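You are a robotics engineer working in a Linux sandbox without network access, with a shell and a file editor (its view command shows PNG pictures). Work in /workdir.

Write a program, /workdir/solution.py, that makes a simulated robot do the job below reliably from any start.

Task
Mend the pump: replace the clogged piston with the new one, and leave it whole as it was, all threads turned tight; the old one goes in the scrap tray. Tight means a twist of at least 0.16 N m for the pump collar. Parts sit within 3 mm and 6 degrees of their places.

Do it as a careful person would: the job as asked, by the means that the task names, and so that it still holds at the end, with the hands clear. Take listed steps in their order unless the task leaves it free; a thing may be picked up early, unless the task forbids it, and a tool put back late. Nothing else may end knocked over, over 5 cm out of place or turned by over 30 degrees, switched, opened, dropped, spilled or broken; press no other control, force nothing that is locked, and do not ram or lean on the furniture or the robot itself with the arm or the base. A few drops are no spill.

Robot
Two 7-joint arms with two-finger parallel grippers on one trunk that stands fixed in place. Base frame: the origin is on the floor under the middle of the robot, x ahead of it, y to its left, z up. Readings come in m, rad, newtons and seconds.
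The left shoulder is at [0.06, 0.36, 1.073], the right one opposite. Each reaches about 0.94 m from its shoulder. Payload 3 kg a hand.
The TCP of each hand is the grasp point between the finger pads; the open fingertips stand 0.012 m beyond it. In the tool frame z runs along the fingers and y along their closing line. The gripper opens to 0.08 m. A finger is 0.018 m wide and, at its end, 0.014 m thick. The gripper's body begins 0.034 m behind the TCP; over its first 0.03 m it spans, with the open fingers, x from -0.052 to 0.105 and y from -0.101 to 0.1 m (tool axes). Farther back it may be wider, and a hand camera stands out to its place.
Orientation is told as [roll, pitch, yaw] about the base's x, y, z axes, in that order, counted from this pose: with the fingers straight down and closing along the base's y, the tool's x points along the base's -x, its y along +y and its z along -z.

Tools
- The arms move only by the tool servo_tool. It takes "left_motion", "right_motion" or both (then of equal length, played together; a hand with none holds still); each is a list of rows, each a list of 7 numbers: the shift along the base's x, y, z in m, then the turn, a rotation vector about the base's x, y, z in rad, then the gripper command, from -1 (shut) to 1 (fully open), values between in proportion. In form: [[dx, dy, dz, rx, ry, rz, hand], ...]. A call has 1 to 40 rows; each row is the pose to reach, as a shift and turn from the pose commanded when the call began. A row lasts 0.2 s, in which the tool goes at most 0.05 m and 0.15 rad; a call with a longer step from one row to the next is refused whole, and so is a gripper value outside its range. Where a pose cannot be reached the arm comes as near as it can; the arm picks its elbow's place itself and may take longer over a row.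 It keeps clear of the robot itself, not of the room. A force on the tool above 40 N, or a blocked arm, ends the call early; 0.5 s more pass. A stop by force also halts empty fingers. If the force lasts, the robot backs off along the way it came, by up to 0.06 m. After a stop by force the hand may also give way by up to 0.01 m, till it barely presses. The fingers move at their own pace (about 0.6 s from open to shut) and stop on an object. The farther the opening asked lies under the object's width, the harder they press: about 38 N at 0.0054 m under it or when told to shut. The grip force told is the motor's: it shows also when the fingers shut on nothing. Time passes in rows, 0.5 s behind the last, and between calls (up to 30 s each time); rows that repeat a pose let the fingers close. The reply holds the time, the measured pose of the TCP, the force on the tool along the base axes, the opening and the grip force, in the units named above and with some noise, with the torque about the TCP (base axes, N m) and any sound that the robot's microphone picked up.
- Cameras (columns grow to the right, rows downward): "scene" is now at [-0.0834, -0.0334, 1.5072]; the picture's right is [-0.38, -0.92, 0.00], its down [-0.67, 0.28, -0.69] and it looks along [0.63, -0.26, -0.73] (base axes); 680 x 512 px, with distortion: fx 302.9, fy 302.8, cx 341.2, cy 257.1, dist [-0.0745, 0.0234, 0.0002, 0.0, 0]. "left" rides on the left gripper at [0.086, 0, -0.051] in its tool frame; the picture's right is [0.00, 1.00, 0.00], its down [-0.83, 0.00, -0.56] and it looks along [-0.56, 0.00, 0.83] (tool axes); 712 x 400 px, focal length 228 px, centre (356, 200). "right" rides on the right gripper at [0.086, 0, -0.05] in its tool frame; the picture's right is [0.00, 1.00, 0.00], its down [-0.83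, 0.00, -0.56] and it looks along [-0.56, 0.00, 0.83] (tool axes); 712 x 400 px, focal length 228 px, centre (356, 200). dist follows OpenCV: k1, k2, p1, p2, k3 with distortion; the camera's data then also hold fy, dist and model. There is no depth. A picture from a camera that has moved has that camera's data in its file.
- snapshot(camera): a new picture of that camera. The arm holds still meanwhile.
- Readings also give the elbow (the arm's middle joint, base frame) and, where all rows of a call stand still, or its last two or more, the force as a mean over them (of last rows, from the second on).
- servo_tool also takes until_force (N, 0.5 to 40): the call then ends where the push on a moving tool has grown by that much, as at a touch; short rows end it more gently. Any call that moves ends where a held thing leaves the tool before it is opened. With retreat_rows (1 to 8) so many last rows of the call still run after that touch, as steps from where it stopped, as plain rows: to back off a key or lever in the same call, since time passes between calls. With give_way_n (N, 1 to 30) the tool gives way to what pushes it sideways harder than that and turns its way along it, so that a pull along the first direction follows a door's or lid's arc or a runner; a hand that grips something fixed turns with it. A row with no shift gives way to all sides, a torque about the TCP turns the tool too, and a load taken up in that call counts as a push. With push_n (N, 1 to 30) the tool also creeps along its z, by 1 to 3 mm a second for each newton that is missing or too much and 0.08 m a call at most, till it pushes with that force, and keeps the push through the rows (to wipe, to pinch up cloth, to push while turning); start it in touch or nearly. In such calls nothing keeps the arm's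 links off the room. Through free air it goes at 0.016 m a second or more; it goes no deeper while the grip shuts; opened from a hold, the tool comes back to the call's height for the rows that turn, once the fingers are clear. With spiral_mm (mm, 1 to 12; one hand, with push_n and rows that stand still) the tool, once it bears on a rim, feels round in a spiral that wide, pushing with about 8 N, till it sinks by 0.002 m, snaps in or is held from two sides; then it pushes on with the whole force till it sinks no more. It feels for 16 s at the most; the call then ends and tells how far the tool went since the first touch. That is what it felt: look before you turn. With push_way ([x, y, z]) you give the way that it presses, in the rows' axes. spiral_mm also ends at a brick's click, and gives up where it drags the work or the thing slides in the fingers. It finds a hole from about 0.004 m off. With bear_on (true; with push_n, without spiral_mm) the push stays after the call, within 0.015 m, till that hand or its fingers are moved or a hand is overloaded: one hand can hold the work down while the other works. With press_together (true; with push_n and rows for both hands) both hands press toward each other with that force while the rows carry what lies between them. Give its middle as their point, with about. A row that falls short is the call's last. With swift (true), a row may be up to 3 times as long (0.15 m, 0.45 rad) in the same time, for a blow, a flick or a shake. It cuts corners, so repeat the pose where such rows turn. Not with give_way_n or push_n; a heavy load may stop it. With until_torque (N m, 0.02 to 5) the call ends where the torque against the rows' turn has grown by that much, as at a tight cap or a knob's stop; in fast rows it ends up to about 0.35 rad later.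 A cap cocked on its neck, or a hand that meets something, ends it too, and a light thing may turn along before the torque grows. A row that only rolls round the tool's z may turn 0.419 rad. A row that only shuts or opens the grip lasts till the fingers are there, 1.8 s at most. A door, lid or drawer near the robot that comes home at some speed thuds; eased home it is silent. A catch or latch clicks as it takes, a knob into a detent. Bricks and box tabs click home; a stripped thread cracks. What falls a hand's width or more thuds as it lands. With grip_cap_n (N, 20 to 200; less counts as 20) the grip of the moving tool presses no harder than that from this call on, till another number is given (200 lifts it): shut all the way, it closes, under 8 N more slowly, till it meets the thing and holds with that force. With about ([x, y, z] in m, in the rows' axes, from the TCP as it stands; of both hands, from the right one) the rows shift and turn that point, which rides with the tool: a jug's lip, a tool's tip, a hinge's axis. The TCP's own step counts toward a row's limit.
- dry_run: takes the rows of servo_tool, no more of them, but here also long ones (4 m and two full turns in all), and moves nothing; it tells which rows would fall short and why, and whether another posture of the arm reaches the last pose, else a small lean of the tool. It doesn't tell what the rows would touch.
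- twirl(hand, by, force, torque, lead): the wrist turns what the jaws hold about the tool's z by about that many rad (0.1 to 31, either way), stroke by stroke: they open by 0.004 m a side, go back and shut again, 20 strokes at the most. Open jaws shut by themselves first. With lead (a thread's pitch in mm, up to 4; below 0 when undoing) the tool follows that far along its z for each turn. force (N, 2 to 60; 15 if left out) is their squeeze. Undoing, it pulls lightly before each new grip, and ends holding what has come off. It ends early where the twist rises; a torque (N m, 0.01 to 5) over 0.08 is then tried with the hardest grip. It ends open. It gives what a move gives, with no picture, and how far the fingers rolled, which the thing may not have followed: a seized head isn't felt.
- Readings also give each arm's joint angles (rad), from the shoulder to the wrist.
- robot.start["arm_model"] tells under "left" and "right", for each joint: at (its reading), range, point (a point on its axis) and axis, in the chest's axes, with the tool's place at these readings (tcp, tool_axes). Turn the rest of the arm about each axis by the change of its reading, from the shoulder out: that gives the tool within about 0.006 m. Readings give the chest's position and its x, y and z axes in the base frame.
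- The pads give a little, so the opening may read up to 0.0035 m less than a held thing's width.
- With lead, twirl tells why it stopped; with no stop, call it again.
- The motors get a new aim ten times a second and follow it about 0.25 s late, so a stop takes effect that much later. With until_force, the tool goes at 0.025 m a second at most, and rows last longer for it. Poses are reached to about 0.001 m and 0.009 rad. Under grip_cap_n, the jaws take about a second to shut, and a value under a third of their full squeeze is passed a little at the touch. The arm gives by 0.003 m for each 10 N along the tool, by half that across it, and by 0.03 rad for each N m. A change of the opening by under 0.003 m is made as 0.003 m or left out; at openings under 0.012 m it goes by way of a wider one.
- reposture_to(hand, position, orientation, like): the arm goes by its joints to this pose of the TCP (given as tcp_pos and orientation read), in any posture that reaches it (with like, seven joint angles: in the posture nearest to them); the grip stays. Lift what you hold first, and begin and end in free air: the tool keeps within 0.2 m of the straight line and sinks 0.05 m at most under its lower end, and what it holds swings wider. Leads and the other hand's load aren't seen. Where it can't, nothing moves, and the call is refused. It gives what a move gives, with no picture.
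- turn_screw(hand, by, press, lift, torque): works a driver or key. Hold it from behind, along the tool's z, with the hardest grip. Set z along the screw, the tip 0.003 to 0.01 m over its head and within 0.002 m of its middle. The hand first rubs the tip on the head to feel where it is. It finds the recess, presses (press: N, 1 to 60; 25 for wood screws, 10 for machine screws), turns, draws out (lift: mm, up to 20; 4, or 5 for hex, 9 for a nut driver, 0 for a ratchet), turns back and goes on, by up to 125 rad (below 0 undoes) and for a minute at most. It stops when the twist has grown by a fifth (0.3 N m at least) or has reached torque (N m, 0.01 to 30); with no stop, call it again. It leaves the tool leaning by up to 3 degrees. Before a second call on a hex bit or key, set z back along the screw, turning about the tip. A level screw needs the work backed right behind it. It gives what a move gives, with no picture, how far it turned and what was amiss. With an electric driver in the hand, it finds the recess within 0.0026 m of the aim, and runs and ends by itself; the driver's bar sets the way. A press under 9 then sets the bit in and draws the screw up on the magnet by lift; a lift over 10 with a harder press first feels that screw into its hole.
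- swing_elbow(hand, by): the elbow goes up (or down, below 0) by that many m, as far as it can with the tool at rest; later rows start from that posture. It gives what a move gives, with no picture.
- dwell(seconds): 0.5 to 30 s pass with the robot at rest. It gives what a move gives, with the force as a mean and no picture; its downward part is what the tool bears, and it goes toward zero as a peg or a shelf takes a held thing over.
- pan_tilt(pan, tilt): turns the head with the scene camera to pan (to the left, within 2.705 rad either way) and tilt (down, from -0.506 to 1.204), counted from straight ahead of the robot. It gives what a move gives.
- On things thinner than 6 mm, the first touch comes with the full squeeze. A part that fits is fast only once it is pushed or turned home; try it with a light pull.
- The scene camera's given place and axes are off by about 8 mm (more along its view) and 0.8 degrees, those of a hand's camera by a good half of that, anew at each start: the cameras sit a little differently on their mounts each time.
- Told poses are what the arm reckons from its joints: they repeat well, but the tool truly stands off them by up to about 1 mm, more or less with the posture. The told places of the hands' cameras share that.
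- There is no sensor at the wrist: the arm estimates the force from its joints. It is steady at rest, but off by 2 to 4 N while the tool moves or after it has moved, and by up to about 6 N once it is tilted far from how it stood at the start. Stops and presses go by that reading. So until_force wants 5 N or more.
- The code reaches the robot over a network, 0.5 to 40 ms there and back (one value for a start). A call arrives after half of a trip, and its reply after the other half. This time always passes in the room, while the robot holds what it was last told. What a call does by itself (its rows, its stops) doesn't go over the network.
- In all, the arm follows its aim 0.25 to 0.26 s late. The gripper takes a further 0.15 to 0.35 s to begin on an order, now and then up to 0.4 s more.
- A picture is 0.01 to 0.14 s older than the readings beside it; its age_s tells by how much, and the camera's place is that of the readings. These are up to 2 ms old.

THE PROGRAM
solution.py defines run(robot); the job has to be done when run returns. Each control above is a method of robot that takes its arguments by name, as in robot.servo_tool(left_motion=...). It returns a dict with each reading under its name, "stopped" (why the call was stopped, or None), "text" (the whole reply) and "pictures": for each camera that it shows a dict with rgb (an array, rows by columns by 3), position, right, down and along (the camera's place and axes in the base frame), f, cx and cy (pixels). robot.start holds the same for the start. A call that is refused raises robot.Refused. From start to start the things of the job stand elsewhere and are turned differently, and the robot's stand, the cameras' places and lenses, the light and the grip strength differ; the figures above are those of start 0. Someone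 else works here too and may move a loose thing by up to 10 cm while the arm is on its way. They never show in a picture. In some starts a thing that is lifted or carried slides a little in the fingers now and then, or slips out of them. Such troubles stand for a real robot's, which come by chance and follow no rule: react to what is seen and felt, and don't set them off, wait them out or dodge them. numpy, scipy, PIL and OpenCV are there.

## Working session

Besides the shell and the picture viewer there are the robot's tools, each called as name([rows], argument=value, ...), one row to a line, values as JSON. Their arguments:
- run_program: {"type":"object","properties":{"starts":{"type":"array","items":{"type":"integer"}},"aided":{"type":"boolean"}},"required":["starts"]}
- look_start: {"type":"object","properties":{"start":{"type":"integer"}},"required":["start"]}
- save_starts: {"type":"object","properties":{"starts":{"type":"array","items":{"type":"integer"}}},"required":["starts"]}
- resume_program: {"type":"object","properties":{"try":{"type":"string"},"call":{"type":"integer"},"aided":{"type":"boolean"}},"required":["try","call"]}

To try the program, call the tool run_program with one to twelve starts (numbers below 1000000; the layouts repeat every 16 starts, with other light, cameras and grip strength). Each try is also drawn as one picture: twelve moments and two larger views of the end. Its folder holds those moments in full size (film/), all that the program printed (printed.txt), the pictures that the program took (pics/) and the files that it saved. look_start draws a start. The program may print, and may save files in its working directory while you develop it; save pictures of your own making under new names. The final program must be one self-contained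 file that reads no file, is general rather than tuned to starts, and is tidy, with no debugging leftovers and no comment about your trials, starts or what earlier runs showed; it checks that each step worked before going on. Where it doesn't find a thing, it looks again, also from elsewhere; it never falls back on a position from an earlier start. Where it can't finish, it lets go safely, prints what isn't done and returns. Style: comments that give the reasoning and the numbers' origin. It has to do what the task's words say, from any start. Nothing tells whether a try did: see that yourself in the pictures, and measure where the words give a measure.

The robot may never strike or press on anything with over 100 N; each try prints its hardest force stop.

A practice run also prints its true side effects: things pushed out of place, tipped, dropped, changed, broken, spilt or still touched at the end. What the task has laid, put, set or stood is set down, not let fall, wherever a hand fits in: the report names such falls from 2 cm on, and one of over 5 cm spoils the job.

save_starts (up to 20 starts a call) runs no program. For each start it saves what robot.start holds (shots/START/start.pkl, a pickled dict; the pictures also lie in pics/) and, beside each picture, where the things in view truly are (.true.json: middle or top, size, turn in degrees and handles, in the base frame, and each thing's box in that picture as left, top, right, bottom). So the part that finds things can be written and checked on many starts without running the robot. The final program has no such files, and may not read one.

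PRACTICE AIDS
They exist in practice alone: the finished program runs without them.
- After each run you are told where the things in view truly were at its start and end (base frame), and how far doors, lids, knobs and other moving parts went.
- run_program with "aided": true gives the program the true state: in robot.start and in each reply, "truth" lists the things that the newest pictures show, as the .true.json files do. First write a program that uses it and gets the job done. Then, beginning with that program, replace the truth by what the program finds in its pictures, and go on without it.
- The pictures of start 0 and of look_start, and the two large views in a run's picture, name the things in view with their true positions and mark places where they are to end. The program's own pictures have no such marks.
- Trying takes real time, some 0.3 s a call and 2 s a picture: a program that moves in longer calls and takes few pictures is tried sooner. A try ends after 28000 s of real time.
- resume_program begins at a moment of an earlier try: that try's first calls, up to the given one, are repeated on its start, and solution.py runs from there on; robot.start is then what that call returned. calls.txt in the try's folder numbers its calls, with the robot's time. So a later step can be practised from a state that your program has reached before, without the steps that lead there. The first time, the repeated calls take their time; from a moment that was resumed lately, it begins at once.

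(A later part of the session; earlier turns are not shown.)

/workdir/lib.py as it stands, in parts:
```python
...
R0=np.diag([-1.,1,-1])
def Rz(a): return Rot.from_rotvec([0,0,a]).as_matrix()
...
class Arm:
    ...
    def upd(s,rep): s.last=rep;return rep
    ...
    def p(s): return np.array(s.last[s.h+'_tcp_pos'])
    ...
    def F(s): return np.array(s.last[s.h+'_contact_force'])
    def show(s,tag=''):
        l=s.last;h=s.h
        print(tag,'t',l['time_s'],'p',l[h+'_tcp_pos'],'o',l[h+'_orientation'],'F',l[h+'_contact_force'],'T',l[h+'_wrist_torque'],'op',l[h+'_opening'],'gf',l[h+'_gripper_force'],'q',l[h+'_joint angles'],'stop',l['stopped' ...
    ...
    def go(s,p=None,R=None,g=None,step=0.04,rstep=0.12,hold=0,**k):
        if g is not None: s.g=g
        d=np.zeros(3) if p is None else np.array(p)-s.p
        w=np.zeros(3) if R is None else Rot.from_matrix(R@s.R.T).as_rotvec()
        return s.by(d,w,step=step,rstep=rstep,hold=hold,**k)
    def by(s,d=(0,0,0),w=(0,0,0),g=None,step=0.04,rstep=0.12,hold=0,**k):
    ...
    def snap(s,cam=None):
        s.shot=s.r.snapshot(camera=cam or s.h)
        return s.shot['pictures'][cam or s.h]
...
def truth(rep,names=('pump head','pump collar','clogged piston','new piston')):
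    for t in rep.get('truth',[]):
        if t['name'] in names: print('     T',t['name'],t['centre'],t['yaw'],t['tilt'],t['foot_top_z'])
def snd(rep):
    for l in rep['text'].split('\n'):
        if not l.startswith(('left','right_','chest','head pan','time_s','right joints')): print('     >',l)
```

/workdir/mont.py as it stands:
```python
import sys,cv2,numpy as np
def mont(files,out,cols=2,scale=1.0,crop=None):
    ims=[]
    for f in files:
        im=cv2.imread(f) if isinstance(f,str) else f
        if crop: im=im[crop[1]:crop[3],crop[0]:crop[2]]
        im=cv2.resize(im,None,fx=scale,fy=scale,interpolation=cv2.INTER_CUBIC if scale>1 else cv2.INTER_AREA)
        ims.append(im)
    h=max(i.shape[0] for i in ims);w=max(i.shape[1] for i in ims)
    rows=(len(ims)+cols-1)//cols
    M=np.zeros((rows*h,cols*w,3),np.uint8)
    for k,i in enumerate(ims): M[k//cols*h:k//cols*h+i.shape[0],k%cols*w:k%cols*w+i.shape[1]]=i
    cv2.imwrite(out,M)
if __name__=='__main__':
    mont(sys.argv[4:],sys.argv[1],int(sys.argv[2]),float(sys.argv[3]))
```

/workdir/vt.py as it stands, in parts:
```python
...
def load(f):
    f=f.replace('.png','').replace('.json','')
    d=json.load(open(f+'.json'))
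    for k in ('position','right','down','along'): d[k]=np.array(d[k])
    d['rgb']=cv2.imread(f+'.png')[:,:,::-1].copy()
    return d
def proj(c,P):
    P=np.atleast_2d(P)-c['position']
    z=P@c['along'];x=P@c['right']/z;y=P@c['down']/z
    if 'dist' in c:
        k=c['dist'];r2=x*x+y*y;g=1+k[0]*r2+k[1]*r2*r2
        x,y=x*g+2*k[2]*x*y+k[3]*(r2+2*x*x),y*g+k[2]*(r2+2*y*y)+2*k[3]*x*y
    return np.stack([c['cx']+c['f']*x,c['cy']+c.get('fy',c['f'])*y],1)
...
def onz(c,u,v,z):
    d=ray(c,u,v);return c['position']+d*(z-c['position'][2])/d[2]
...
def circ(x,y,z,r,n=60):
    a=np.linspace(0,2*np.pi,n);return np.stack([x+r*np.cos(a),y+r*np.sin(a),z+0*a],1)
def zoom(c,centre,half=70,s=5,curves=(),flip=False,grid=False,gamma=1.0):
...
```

```bash
cd /workdir; sed 's/ q \[.*\]//' runs/009_start0/printed.txt | head -8; grep collar runs/008_start0/printed.txt; python3 -c "
from vt import *
import glob
fs=sorted(glob.glob('runs/009_start0/pics/*right.png'));print(fs)
mont([fs[0],fs[1],fs[3],fs[5],fs[6],fs[-1]],'v/a.png',2,1.2)
"
```

```text
 t 254.3 p [0.8017, -0.3562, 0.9307] o [0.003, 0.4, -3.136] F [-0.5, 1.0, 1.0] T [-0.4, 0.03, 0.27] op 0.0479 gf 0.0 stop None
 t 259.0 p [0.8511, -0.3557, 0.8029] o [0.006, 0.396, -3.133] F [1.0, 0.9, 0.1] T [-0.24, 0.02, 0.18] op 0.0479 gf 0.0 stop None
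grip t 261.4 p [0.851, -0.3557, 0.8031] o [0.006, 0.396, -3.133] F [0.6, 1.5, -0.7] T [-0.35, -0.09, 0.28] op 0.0132 gf 37.9 stop None
     T new piston [0.851, -0.356, 0.783] -106.0 0 [0.74, 0.825]
     T new piston [0.851, -0.357, 0.912] -106.0 0 [0.869, 0.955]
 t 265.9 p [0.7506, -0.2106, 0.9151] o [0.003, 0.4, 3.138] F [1.2, -0.5, 0.8] T [-0.12, 0.05, 0.27] op 0.0132 gf 38.3 stop None
     T new piston [0.751, -0.211, 0.895] -106.0 0 [0.852, 0.937]
down t 267.4 p [0.7506, -0.2107, 0.9109] o [0.003, 0.4, 3.138] F [-0.4, 0.7, 0.5] T [-0.28, -0.08, 0.14] op 0.0132 gf 37.4 stop None
     T pump collar [0.749, -0.21, 0.928] 51.0 0 [0.917, 0.938]
     T pump collar [0.721, -0.335, 0.75] -80.0 0 [0.74, 0.76]
     T pump collar [0.721, -0.335, 0.75] -80.0 0 [0.74, 0.76]
     T pump collar [0.721, -0.335, 0.75] -80.0 0 [0.74, 0.76]
     T pump collar [0.721, -0.335, 0.75] -80.0 0 [0.74, 0.76]
['runs/009_start0/pics/117_right.png', 'runs/009_start0/pics/119_right.png', 'runs/009_start0/pics/122_right.png', 'runs/009_start0/pics/124_right.png', 'runs/009_start0/pics/127_right.png', 'runs/009_start0/pics/130_right.png', 'runs/009_start0/pics/144_right.png', 'runs/009_start0/pics/147_right.png']
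```

View /workdir/v/a.png

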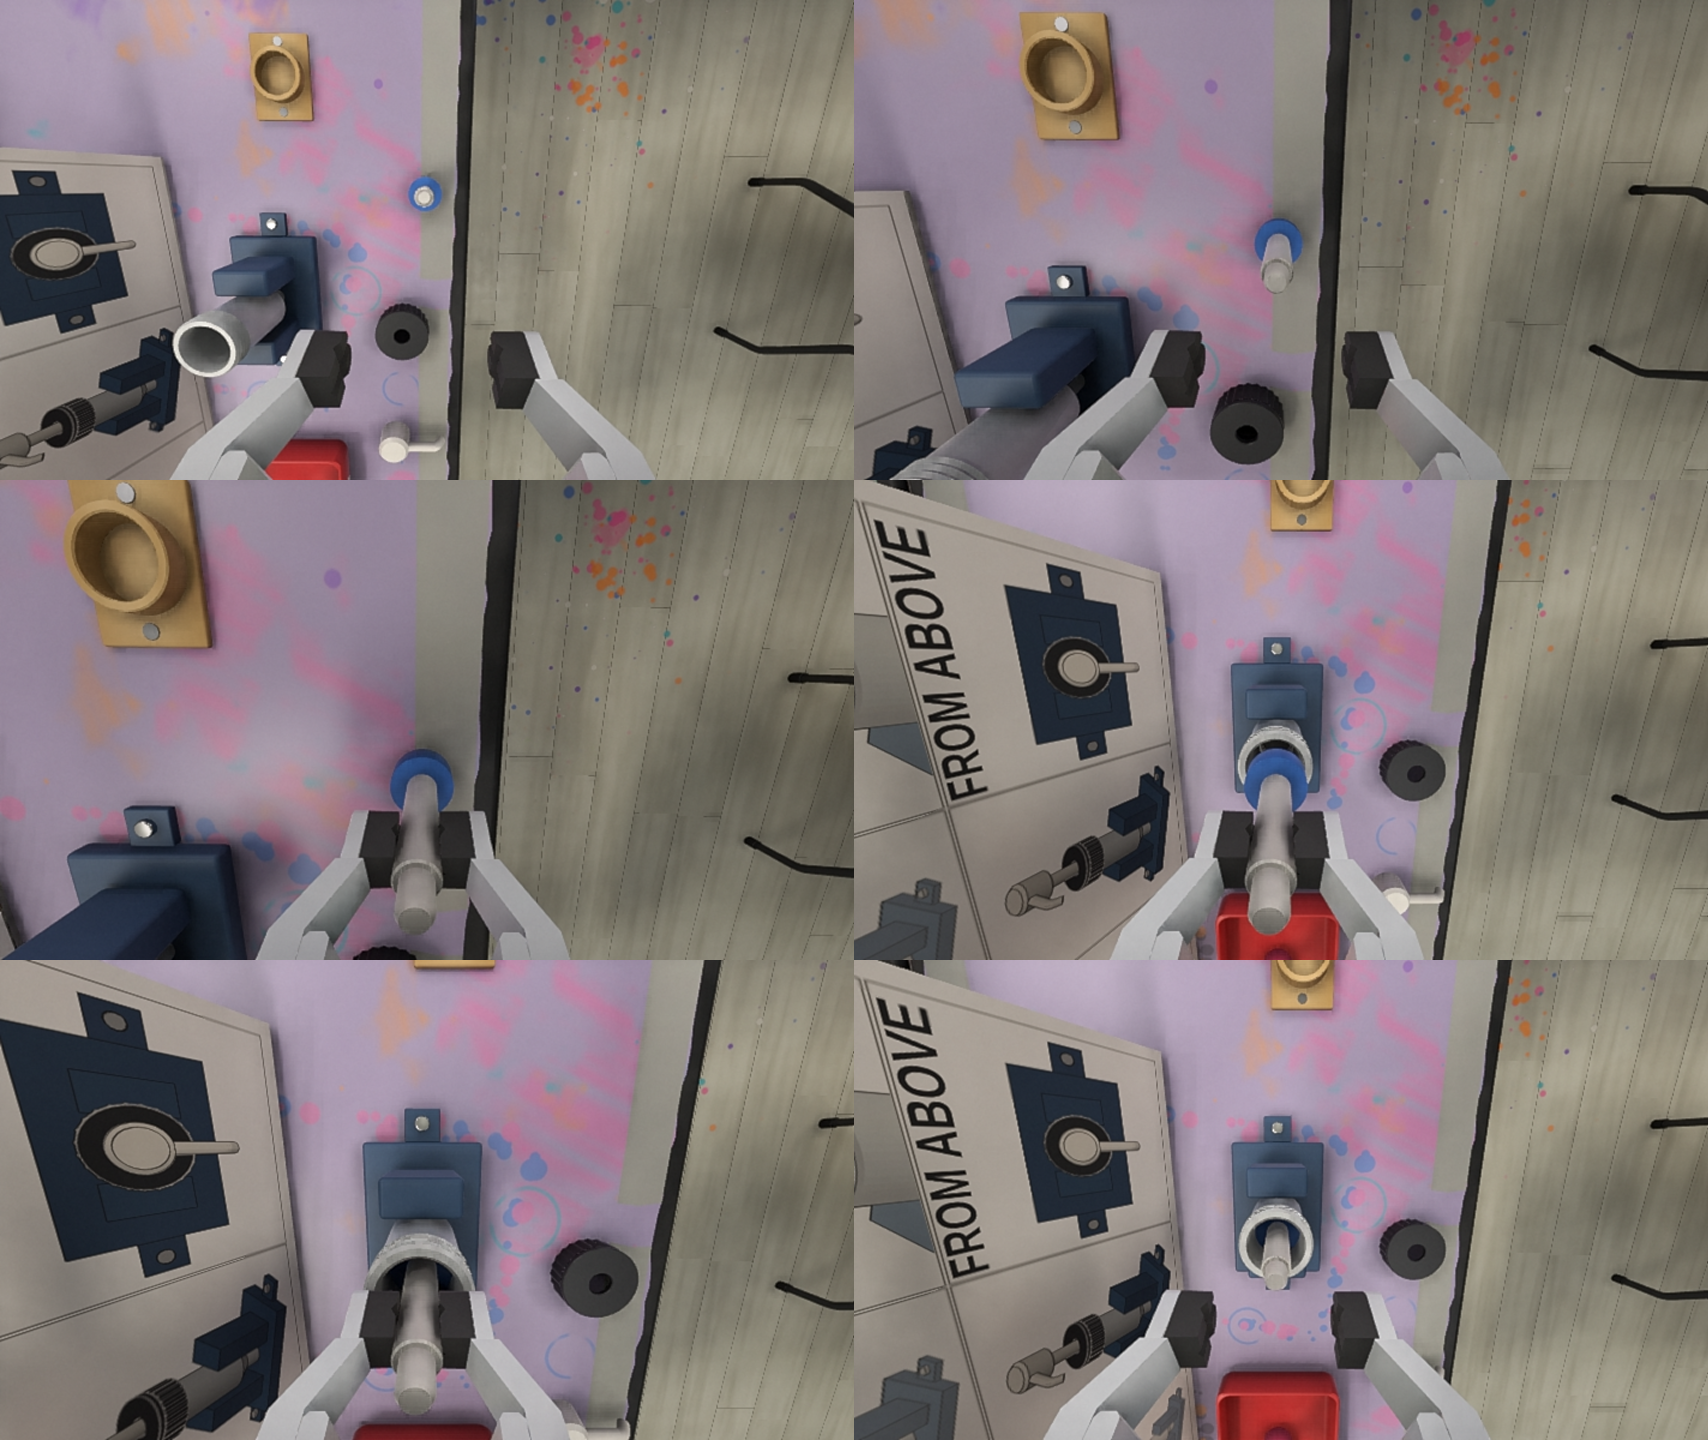

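```bash
cd /workdir; python3 -c "
from vt import *
c=load('runs/009_start0/pics/117_right');print(onz(c,402/1.2,337/1.2,0.76))
c=load('runs/009_start0/pics/147_right');print(onz(c,(1416-854)/1.2,(1251-960)/1.2,0.76))
c=load('runs/008_start0/pics/108_right');print(onz(c,(1197-926)/1.3,(677-520)/1.3,0.76))
c=load('runs/008_start0/pics/110_right');print(onz(c,(286)/1.3,(1231-1040)/1.3,0.76))
"; tail -2 runs/009_start0/calls.txt; cat > e1.py <<'E'
def tr(rep,name):
    for t in rep['truth']:
        if t['name']==name: return np.array(t['centre'])
def run(robot):
    A=Arm(robot,'right');A.g=1
    x,y=0.75,-0.21
    R=Rz(np.pi/2)@R0
    A.go([0.72,-0.335,0.93],R);A.snap();c=tr(A.shot,'pump collar');print(c)
    A.go([c[0],c[1],0.80],R,hold=2);A.go([c[0],c[1],0.7665],R,hold=2);A.show();A.snap()
    A.by(g=-1,hold=4);A.show('grip');A.snap();truth(A.shot,['pump collar'])
    A.by([0,0,0.16]);A.snap();truth(A.shot,['pump collar'])
    A.go([x,y,0.93],R,hold=2);A.go([x,y,0.92],R,hold=2);A.show();A.snap();truth(A.shot,['pump collar'])
    for i in range(16):
        A.by([0,0,-0.004],step=0.002,hold=2);A.show('down');snd(A.last)
        if A.F[2]>5: break
    A.snap();truth(A.shot,['pump collar'])
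    A.upd(robot.twirl(hand='right',by=3,force=30,lead=3,torque=0.25));A.show('twirl');snd(A.last);A.snap();truth(A.shot,['pump collar'])
    for i in range(2):
        A.upd(robot.twirl(hand='right',by=25,force=30,lead=3,torque=0.25));A.show('twirl');snd(A.last);A.snap();truth(A.shot,['pump collar'])
        if A.last['stopped']: break
E
cat lib.py e1.py > solution.py
```

```text
[ 0.7105538  -0.33214274  0.76      ]
[ 0.71338036 -0.33478215  0.76      ]
[ 0.71417722 -0.33937965  0.76      ]
[ 0.71716321 -0.34063257  0.76      ]
119 287.4 s servo_tool
120 287.4 s snapshot
```

resume_program(try="runs/009_start0", call=119, aided=true)

```text
start 0: the program ran to its end; ended at 328 s after 33 calls; force stops 4, the hardest at 62 N; side effects: none; picture: runs/010_start0/film.png
truly, at the start (base frame, m): new piston middle [0.851, -0.356, 0.782], turned -106.0 degrees; pump collar middle [0.75, -0.21, 0.834], turned 0.0 degrees; pump head middle [0.75, -0.23, 0.884], turned 0.0 degrees; clogged piston middle [0.75, -0.21, 0.84], turned 0.0 degrees; scrap top [0.49, -0.21, 0.744], turned 0.0 degrees; leaflet middle [0.671, -0.022, 0.873], turned 1.0 degrees; scrap tray middle [0.49, -0.21, 0.755], turned 0.0 degrees; leaflet middle [0.705, 0.201, 0.873], turned -180.0 degrees
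truly, at the end (base frame, m): new piston middle [0.847, -0.354, 0.782], turned -103.0 degrees; pump collar middle [0.713, -0.334, 0.75], turned -80.0 degrees; pump head middle [0.58, -0.344, 0.752], turned 0.0 degrees; clogged piston middle [0.49, -0.21, 0.786], turned 0.0 degrees; scrap top [0.49, -0.21, 0.744], turned 0.0 degrees; leaflet middle [0.671, -0.022, 0.873], turned 1.0 degrees; scrap tray middle [0.49, -0.21, 0.755], turned 0.0 degrees; splash guard middle [0.41, 0.343, 0.793], turned -180.0 degrees; splash guard middle [0.41, 0.378, 0.793], turned -180.0 degrees; splash guard middle [0.41, 0.412, 0.793], turned -180.0 degrees; splash guard middle [0.41, 0.447, 0.793], turned -180.0 degrees; leaflet middle [0.705, 0.201, 0.873], turned -180.0 degrees
.75, -0.2107, 0.8805] o [0.003, -0.004, 1.567] F [-2.4, 0.7, 1.4] T [-0.26, -0.28, 0.3] op 0.0 gf 28.2 q [-0.058, 0.731, 0.335, 1.536, -0.272, 0.925, -1.204] stop None
     > stops so far: 4, the hardest at 62 N
down t 316.8 p [0.75, -0.2108, 0.876] o [0.003, -0.004, 1.567] F [-3.0, -1.0, 0.0] T [0.07, -0.32, 0.26] op 0.0 gf 28.8 q [-0.056, 0.738, 0.333, 1.536, -0.276, 0.918, -1.203] stop None
     > stops so far: 4, the hardest at 62 N
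down t 318.1 p [0.7503, -0.2107, 0.8722] o [0.003, -0.004, 1.567] F [-0.6, 0.0, 1.2] T [-0.16, -0.12, 0.25] op 0.0 gf 28.8 q [-0.056, 0.744, 0.332, 1.536, -0.278, 0.911, -1.203] stop None
     > stops so far: 4, the hardest at 62 N
down t 319.5 p [0.7503, -0.2108, 0.8684] o [0.003, -0.004, 1.567] F [-1.0, 0.7, -0.5] T [-0.26, -0.18, 0.26] op 0.0 gf 28.4 q [-0.054, 0.75, 0.33, 1.536, -0.279, 0.906, -1.201] stop None
     > stops so far: 4, the hardest at 62 N
down t 320.8 p [0.7504, -0.2109, 0.8645] o [0.003, -0.004, 1.567] F [-0.9, 0.9, -0.8] T [-0.21, -0.15, 0.19] op 0.0 gf 28.9 q [-0.054, 0.756, 0.328, 1.536, -0.281, 0.899, -1.201] stop None
     > stops so far: 4, the hardest at 62 N
down t 322.1 p [0.7504, -0.2111, 0.8597] o [0.003, -0.004, 1.567] F [0.6, 1.6, 0.0] T [-0.42, 0.0, 0.13] op 0.0 gf 28.6 q [-0.052, 0.764, 0.326, 1.536, -0.283, 0.892, -1.199] stop None
     > stops so far: 4, the hardest at 62 N
down t 323.5 p [0.7503, -0.2111, 0.856] o [0.003, -0.004, 1.567] F [-1.3, 0.8, 0.6] T [-0.37, -0.15, 0.04] op 0.0 gf 28.4 q [-0.051, 0.77, 0.325, 1.534, -0.284, 0.887, -1.199] stop None
     > stops so far: 4, the hardest at 62 N
     T pump collar [0.713, -0.334, 0.75] -80.0 0 [0.74, 0.76]
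twirl t 325.5 p [0.7503, -0.2111, 0.856] o [0.003, -0.004, 1.567] F [-1.3, 0.7, 0.5] T [-0.38, -0.17, 0.05] op 0.0 gf 28.8 q [-0.051, 0.77, 0.325, 1.534, -0.284, 0.887, -1.199] stop the jaws are shut, and hold nothing
     > stops so far: 4, the hardest at 62 N
     > fingers rolled: 0.0
     > strokes: 0
     > stopped: the jaws are shut, and hold nothing
     T pump collar [0.713, -0.334, 0.75] -80.0 0 [0.74, 0.76]
twirl t 327.6 p [0.7503, -0.2111, 0.856] o [0.003, -0.004, 1.567] F [-1.2, 0.8, 0.4] T [-0.37, -0.15, 0.05] op 0.0 gf 27.9 q [-0.051, 0.77, 0.325, 1.534, -0.284, 0.887, -1.199] stop the jaws are shut, and hold nothing
     > stops so far: 4, the hardest at 62 N
     > fingers rolled: 0.0
     > strokes: 0
     > stopped: the jaws are shut, and hold nothing
     T pump collar [0.713, -0.334, 0.75] -80.0 0 [0.74, 0.76]
```

```bash
cd /workdir; sed 's/ q \[.*\]//' runs/010_start0/printed.txt | head -14; diff <(head -120 runs/010_start0/calls.txt) runs/009_start0/calls.txt | head -20;  diff <(head -90 runs/009_start0/calls.txt) runs/008_start0/calls.txt | head; ls runs/010_start0/pics | head -30
```

```text
[ 0.713 -0.334  0.75 ]
 t 294.7 p [0.7574, -0.1939, 0.8566] o [-0.155, 0.338, 2.747] F [-8.1, 2.0, 0.6] T [0.0, -0.2, -0.03] op 0.042 gf 0.1 stop stopped in row 3 (right hand): the force on the tool passed its limit at 62 N (the readings are from after the stop); the commanded pose is now the measured one
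grip t 296.5 p [0.7568, -0.195, 0.8565] o [-0.141, 0.335, 2.74] F [-0.8, 0.5, 0.1] T [-0.33, -0.11, 0.22] op 0.0 gf 28.4 stop None
     T pump collar [0.713, -0.334, 0.75] -80.0 0 [0.74, 0.76]
     T pump collar [0.713, -0.334, 0.75] -80.0 0 [0.74, 0.76]
 t 302.1 p [0.7501, -0.2104, 0.9203] o [0.003, -0.004, 1.567] F [-2.6, 0.7, -1.0] T [-0.21, -0.34, 0.27] op 0.0 gf 28.7 stop None
     T pump collar [0.713, -0.334, 0.75] -80.0 0 [0.74, 0.76]
down t 303.5 p [0.7501, -0.2105, 0.9162] o [0.003, -0.004, 1.567] F [0.1, 0.3, -0.1] T [-0.12, -0.07, 0.22] op 0.0 gf 28.8 stop None
     > stops so far: 4, the hardest at 62 N
down t 304.9 p [0.7498, -0.2104, 0.912] o [0.003, -0.004, 1.567] F [-2.2, 1.5, 1.6] T [-0.32, -0.25, 0.24] op 0.0 gf 28.5 stop None
     > stops so far: 4, the hardest at 62 N
down t 306.2 p [0.7501, -0.2105, 0.9083] o [0.003, -0.004, 1.567] F [-1.7, 1.0, 0.8] T [-0.27, -0.31, 0.15] op 0.0 gf 28.5 stop None
     > stops so far: 4, the hardest at 62 N
down t 307.5 p [0.75, -0.2105, 0.9039] o [0.003, -0.004, 1.567] F [-1.6, 0.6, 2.5] T [-0.19, -0.27, 0.23] op 0.0 gf 28.4 stop None
101c101
< 101 262.9 s snapshot
---
> 101 262.8 s snapshot
105c105
< 105 267.5 s servo_tool
---
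> 105 267.4 s servo_tool
107,108c107,108
< 107 270.6 s servo_tool
< 108 272.1 s servo_tool
---
> 107 270.5 s servo_tool
> 108 272.0 s servo_tool
111c111
< 111 276.7 s servo_tool
---
> 111 276.6 s servo_tool
114c114
< 114 281.3 s servo_tool
56c56
< 56 207.5 s servo_tool
---
> 56 207.6 s servo_tool
62c62
< 62 214.7 s snapshot
---
> 62 214.8 s snapshot
65,90c65,90
< 65 217.2 s snapshot
150_right.json
150_right.png
153_right.json
153_right.png
155_right.json
155_right.png
157_right.json
157_right.png
160_right.json
160_right.png
179_right.json
179_right.png
181_right.json
181_right.png
183_right.json
183_right.png
```

View /workdir/runs/010_start0/film.png

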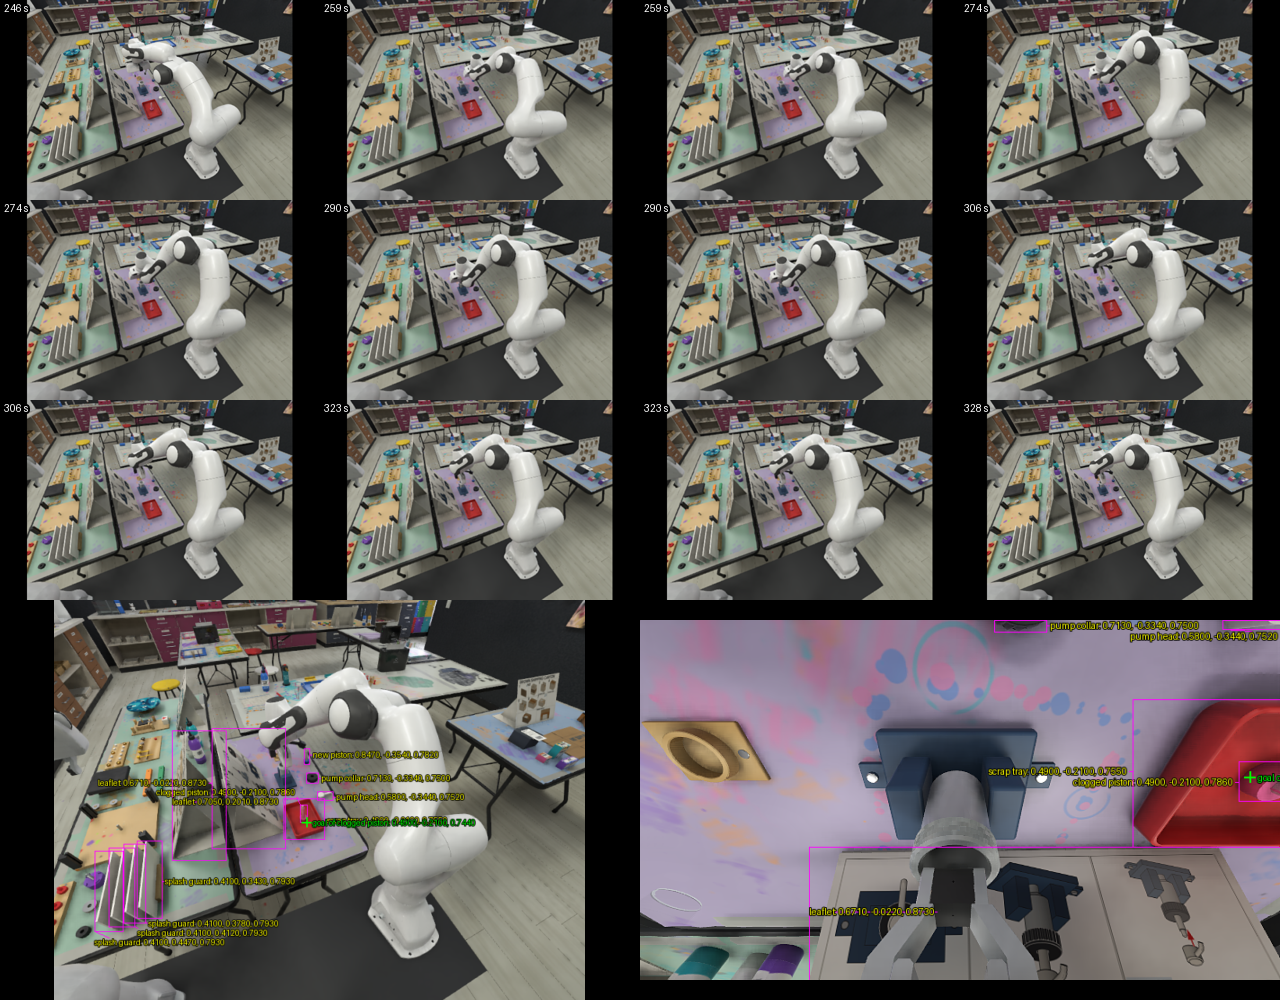

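```bash
cd /workdir; cat > ba.py <<'E'
from vt import *
import sys,pickle
from scipy.spatial.transform import Rotation as Rot
from scipy.optimize import least_squares
def corr(c,d):
    B=np.stack([c['right'],c['down'],c['along']],1)
    U,_,V=np.linalg.svd(B);B=U@V
    B2=B@Rot.from_rotvec(d[3:6]).as_matrix()
    o=dict(c);o['position']=c['position']+B@d[:3];o['right'],o['down'],o['along']=B2.T
    if len(d)>6: o['f']=c['f']*(1+d[6]);
    if len(d)>7: o['cx']=c['cx']+d[7];o['cy']=c['cy']+d[8]
    return o
def rays(c,uv):
    d=c['along']+np.outer((uv[:,0]-c['cx'])/c['f'],c['right'])+np.outer((uv[:,1]-c['cy'])/c['f'],c['down'])
    return d
def planepts(c,uv,z):
    d=rays(c,uv);return c['position']+d*((z-c['position'][2])/d[:,2])[:,None]
def ortho(c,x0,y0,n,res,z):
    gx,gy=np.meshgrid(x0+np.arange(n[0])*res,y0+np.arange(n[1])*res)
    P=np.stack([gx.ravel(),gy.ravel(),np.full(gx.size,z)],1)
    uv=proj(c,P);uv[((P-c['position'])@c['along'])<0.02]=-100
    uv=uv.reshape(n[1],n[0],2).astype(np.float32)
    im=cv2.remap(c['rgb'],uv[...,0],uv[...,1],cv2.INTER_LINEAR)
    ok=(uv[...,0]>2)&(uv[...,0]<709)&(uv[...,1]>2)&(uv[...,1]<397)
    return im,ok
if __name__=='__main__':
    fs=[f'runs/004_start0/pics/{n:03d}_right' for n in (16,20,23,27)]+[f'runs/008_start0/pics/{n:03d}_right' for n in (108,110,112)]+[f'runs/009_start0/pics/{n:03d}_right' for n in (117,147)]+['runs/007_start0/pics/066_right','runs/007_start0/pics/038_right']
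    cs=[load(f) for f in fs]
    d=np.zeros(6);z=0.74;x0,y0,res=0.55,-0.39,0.0008
    for it in range(3):
        cc=[corr(c,d) for c in cs]
        O=[ortho(c,x0,y0,(560,340),res,z) for c in cc]
        G=[]
        for im,ok in O:
            L=np.log(im.astype(np.float32)+10);g=np.stack([L[...,0]-L[...,1],L[...,2]-L[...,1],0.5*L[...,1]],2)
            G.append(cv2.GaussianBlur(g,(0,0),1.2)-cv2.GaussianBlur(g,(0,0),8))
        M=[];h=16;s=[14,4,3][it]
        for i in range(len(cs)):
            for j in range(i+1,len(cs)):
                for v in range(h+s,340-h-s,20):
                    for u in range(h+s,560-h-s,20):
                        if not O[i][1][v-h:v+h,u-h:u+h].all() or not O[j][1][v-h-s:v+h+s,u-h-s:u+h+s].all(): continue
                        r=cv2.matchTemplate(G[j][v-h-s:v+h+s,u-h-s:u+h+s],G[i][v-h:v+h,u-h:u+h],cv2.TM_CCOEFF_NORMED)
                        _,m,_,(a,b)=cv2.minMaxLoc(r)
                        if m<0.88 or a in(0,2*s) or b in (0,2*s): continue
                        H=np.array([[r[b,a+1]+r[b,a-1]-2*m,(r[b+1,a+1]+r[b-1,a-1]-r[b+1,a-1]-r[b-1,a+1])/4],[0,r[b+1,a]+r[b-1,a]-2*m]]);H[1,0]=H[0,1]
                        if np.linalg.eigvalsh(-H)[0]<0.015: continue
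                        e=-np.linalg.solve(H,[(r[b,a+1]-r[b,a-1])/2,(r[b+1,a]-r[b-1,a])/2])
                        P=np.array([x0+u*res,y0+v*res,z]);Q=P+np.array([a-s+e[0],b-s+e[1],0])*res
                        M.append((i,j,*proj(cc[i],P)[0],*proj(cc[j],Q)[0]))
        M=np.array(M)
        def f(p):
            cc=[corr(c,p[1:]) for c in cs];A=np.zeros((len(M),3));B=A.copy()
            for k,c in enumerate(cc):
                m=M[:,0]==k;A[m]=planepts(c,M[m,2:4],p[0]);m=M[:,1]==k;B[m]=planepts(c,M[m,4:6],p[0])
            return (A-B)[:,:2].ravel()*1000
        r=least_squares(f,np.r_[z,d],loss='cauchy',f_scale=0.6,x_scale=0.003);z=r.x[0];d=r.x[1:]
        print(len(M),z,d.round(4),np.median(np.abs(r.fun)))
    r=least_squares(f,np.r_[z,d,0],loss='cauchy',f_scale=0.6,x_scale=0.003);print(r.x.round(4),np.median(np.abs(r.fun)))
    e=r.fun.reshape(-1,2)
    for k in range(len(cs)):
        E=np.r_[e[M[:,0]==k],-e[M[:,1]==k]];print(k,len(E),np.median(E,0).round(2))
    pickle.dump(d,open('d0.pkl','wb'))
    mont([o[0][::-1,:,::-1] for o in O[:9]],'v/a.png',3)
E
python3 ba.py
```

```text
2837 0.7414747974690086 [ 0.003   0.002   0.005   0.0032 -0.0001 -0.0057] 0.5423590976650905
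3091 0.7415449287441879 [ 0.0028  0.0021  0.0049  0.0035  0.0007 -0.0059] 0.5385198212227438
3048 0.7414830799581047 [ 0.0029  0.002   0.005   0.0032  0.0003 -0.0061] 0.5244410770139929
[ 0.7417  0.0027  0.0023  0.0066  0.0038  0.0011 -0.0064 -0.008 ] 0.45064622796264775
0 687 [ 0.64 -0.16]
1 667 [0.46 0.55]
2 515 [ 0.41 -1.03]
3 348 [-1.09  0.43]
4 573 [0.41 0.27]
5 677 [-0.44 -0.09]
6 389 [-0.49  0.03]
7 583 [-0.25  0.02]
8 621 [0.2  0.02]
9 438 [-0.02 -0.12]
10 598 [-0.27 -0.13]
```

View /workdir/v/a.png

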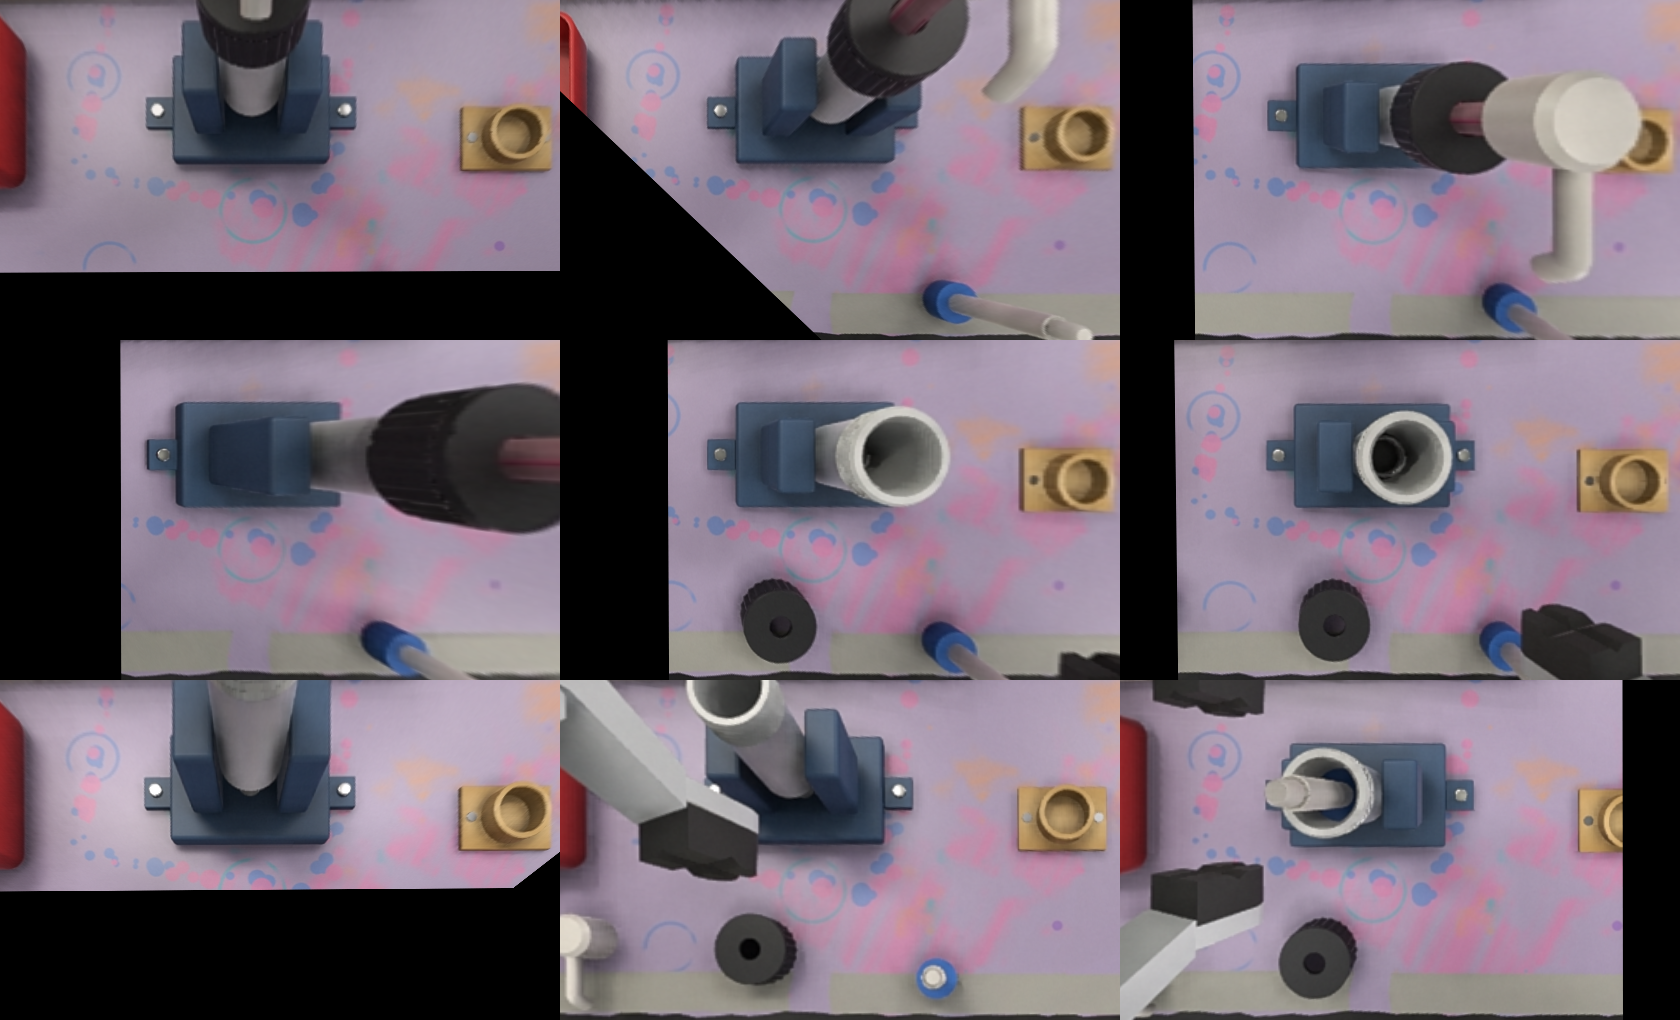

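```bash
cd /workdir; cat > m1.py <<'E'
from ba import *
d=pickle.load(open('d0.pkl','rb'))
L=lambda f:corr(load(f),d)
x,y=0.75,-0.21
def box(x0,x1,y0,y1,z):
    t=np.linspace(0,1,15)[:,None];C=np.array([[x0,y0,z],[x1,y0,z],[x1,y1,z],[x0,y1,z],[x0,y0,z]])
    return np.concatenate([C[i]*(1-t)+C[i+1]*t for i in range(4)])
hold=[box(x-.06,x+.06,y-.04,y+.04,0.752),box(x-.042,x-.02,y-.02,y+.02,0.8),box(x+.02,x+.042,y-.02,y+.02,0.8),box(x-.084,x-.06,y-.012,y+.012,0.743)]
bar=[circ(x,y,0.84,0.017),circ(x,y,0.84,0.021),circ(x,y,0.826,0.0225)]
a=[zoom(L('runs/008_start0/pics/112_right'),[x,y,0.8],(75,100),4,hold+bar,grid=True,gamma=0.7),zoom(L('runs/008_start0/pics/110_right'),[x,y,0.79],(75,100),4,hold+bar,grid=True,gamma=0.7)]
px,py=0.851,-0.356
pis=[circ(px,py,0.74,0.015),circ(px,py,0.75,0.015),circ(px,py,0.813,0.007,30),circ(px,py,0.825,0.005,24)]
a.append(zoom(L('runs/007_start0/pics/066_right'),[px,py,0.79],(75,100),4,pis,grid=True,gamma=0.7))
mont(a,'v/a.png',3)
E
python3 m1.py
```

```text
(no output)
```

View /workdir/v/a.png

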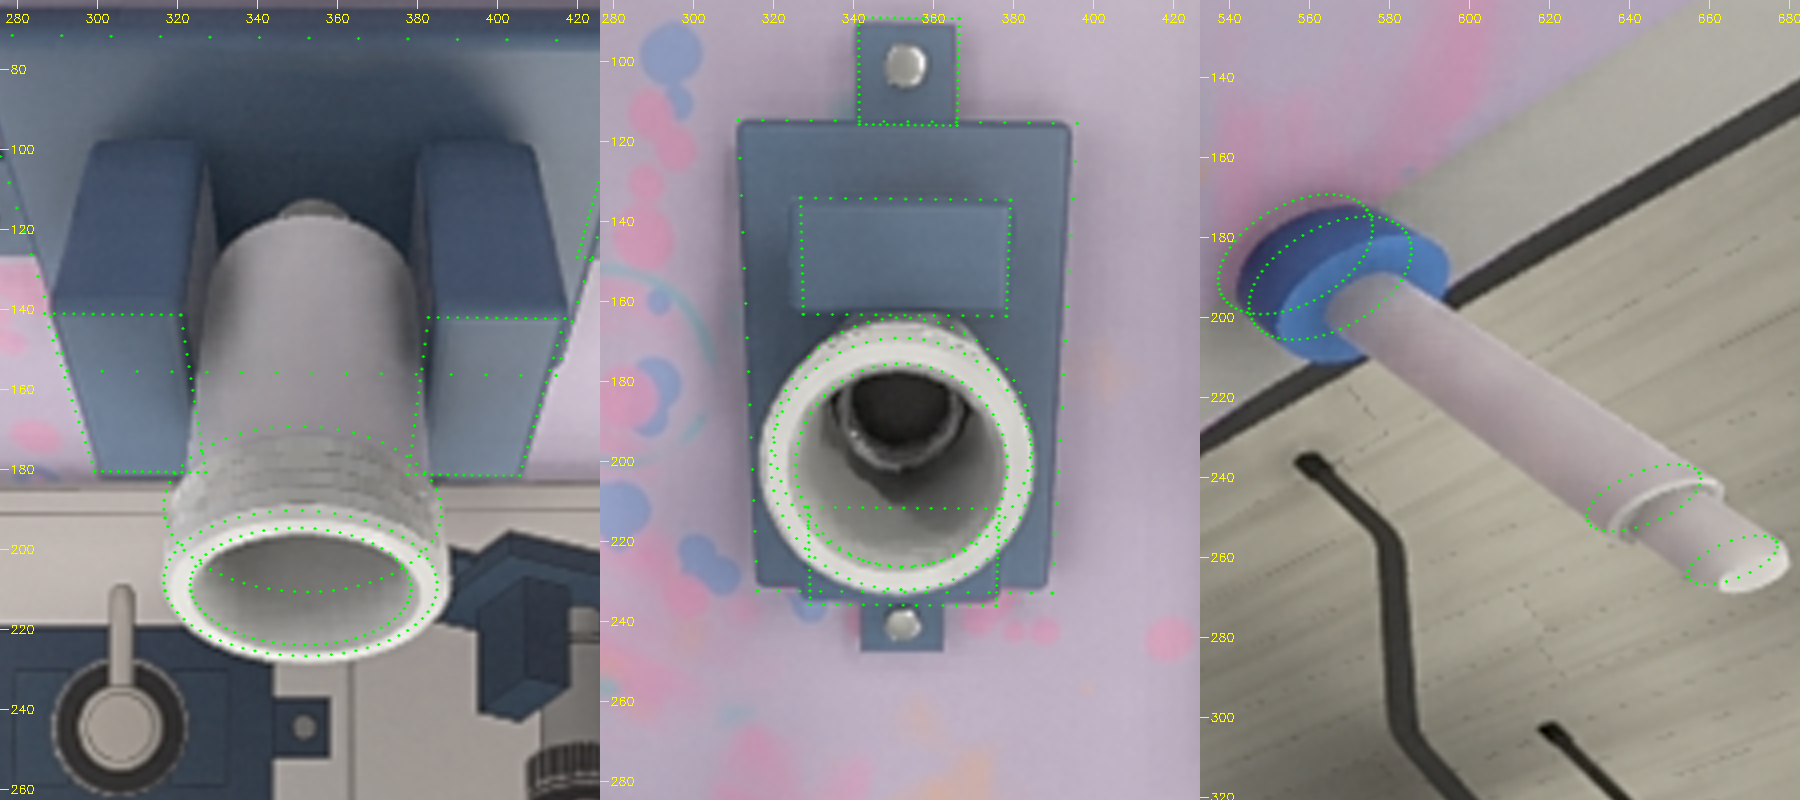

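```bash
cd /workdir; cat > m2.py <<'E'
from ba import *
d=pickle.load(open('d0.pkl','rb'))
L=lambda f:corr(load(f),d)
px,py=0.851,-0.356
pis=[circ(px,py,0.74,0.015),circ(px,py,0.75,0.015),circ(px,py,0.813,0.007,30),circ(px,py,0.825,0.005,24)]
a=[zoom(L(f),[px,py,0.785],(60,50),5,pis,grid=True,gamma=0.7) for f in ['runs/004_start0/pics/020_right','runs/004_start0/pics/027_right','runs/007_start0/pics/038_right','runs/009_start0/pics/119_right','runs/009_start0/pics/122_right','runs/007_start0/pics/063_right']]
mont(a,'v/a.png',3)
E
python3 m2.py
```

```text
(no output)
```

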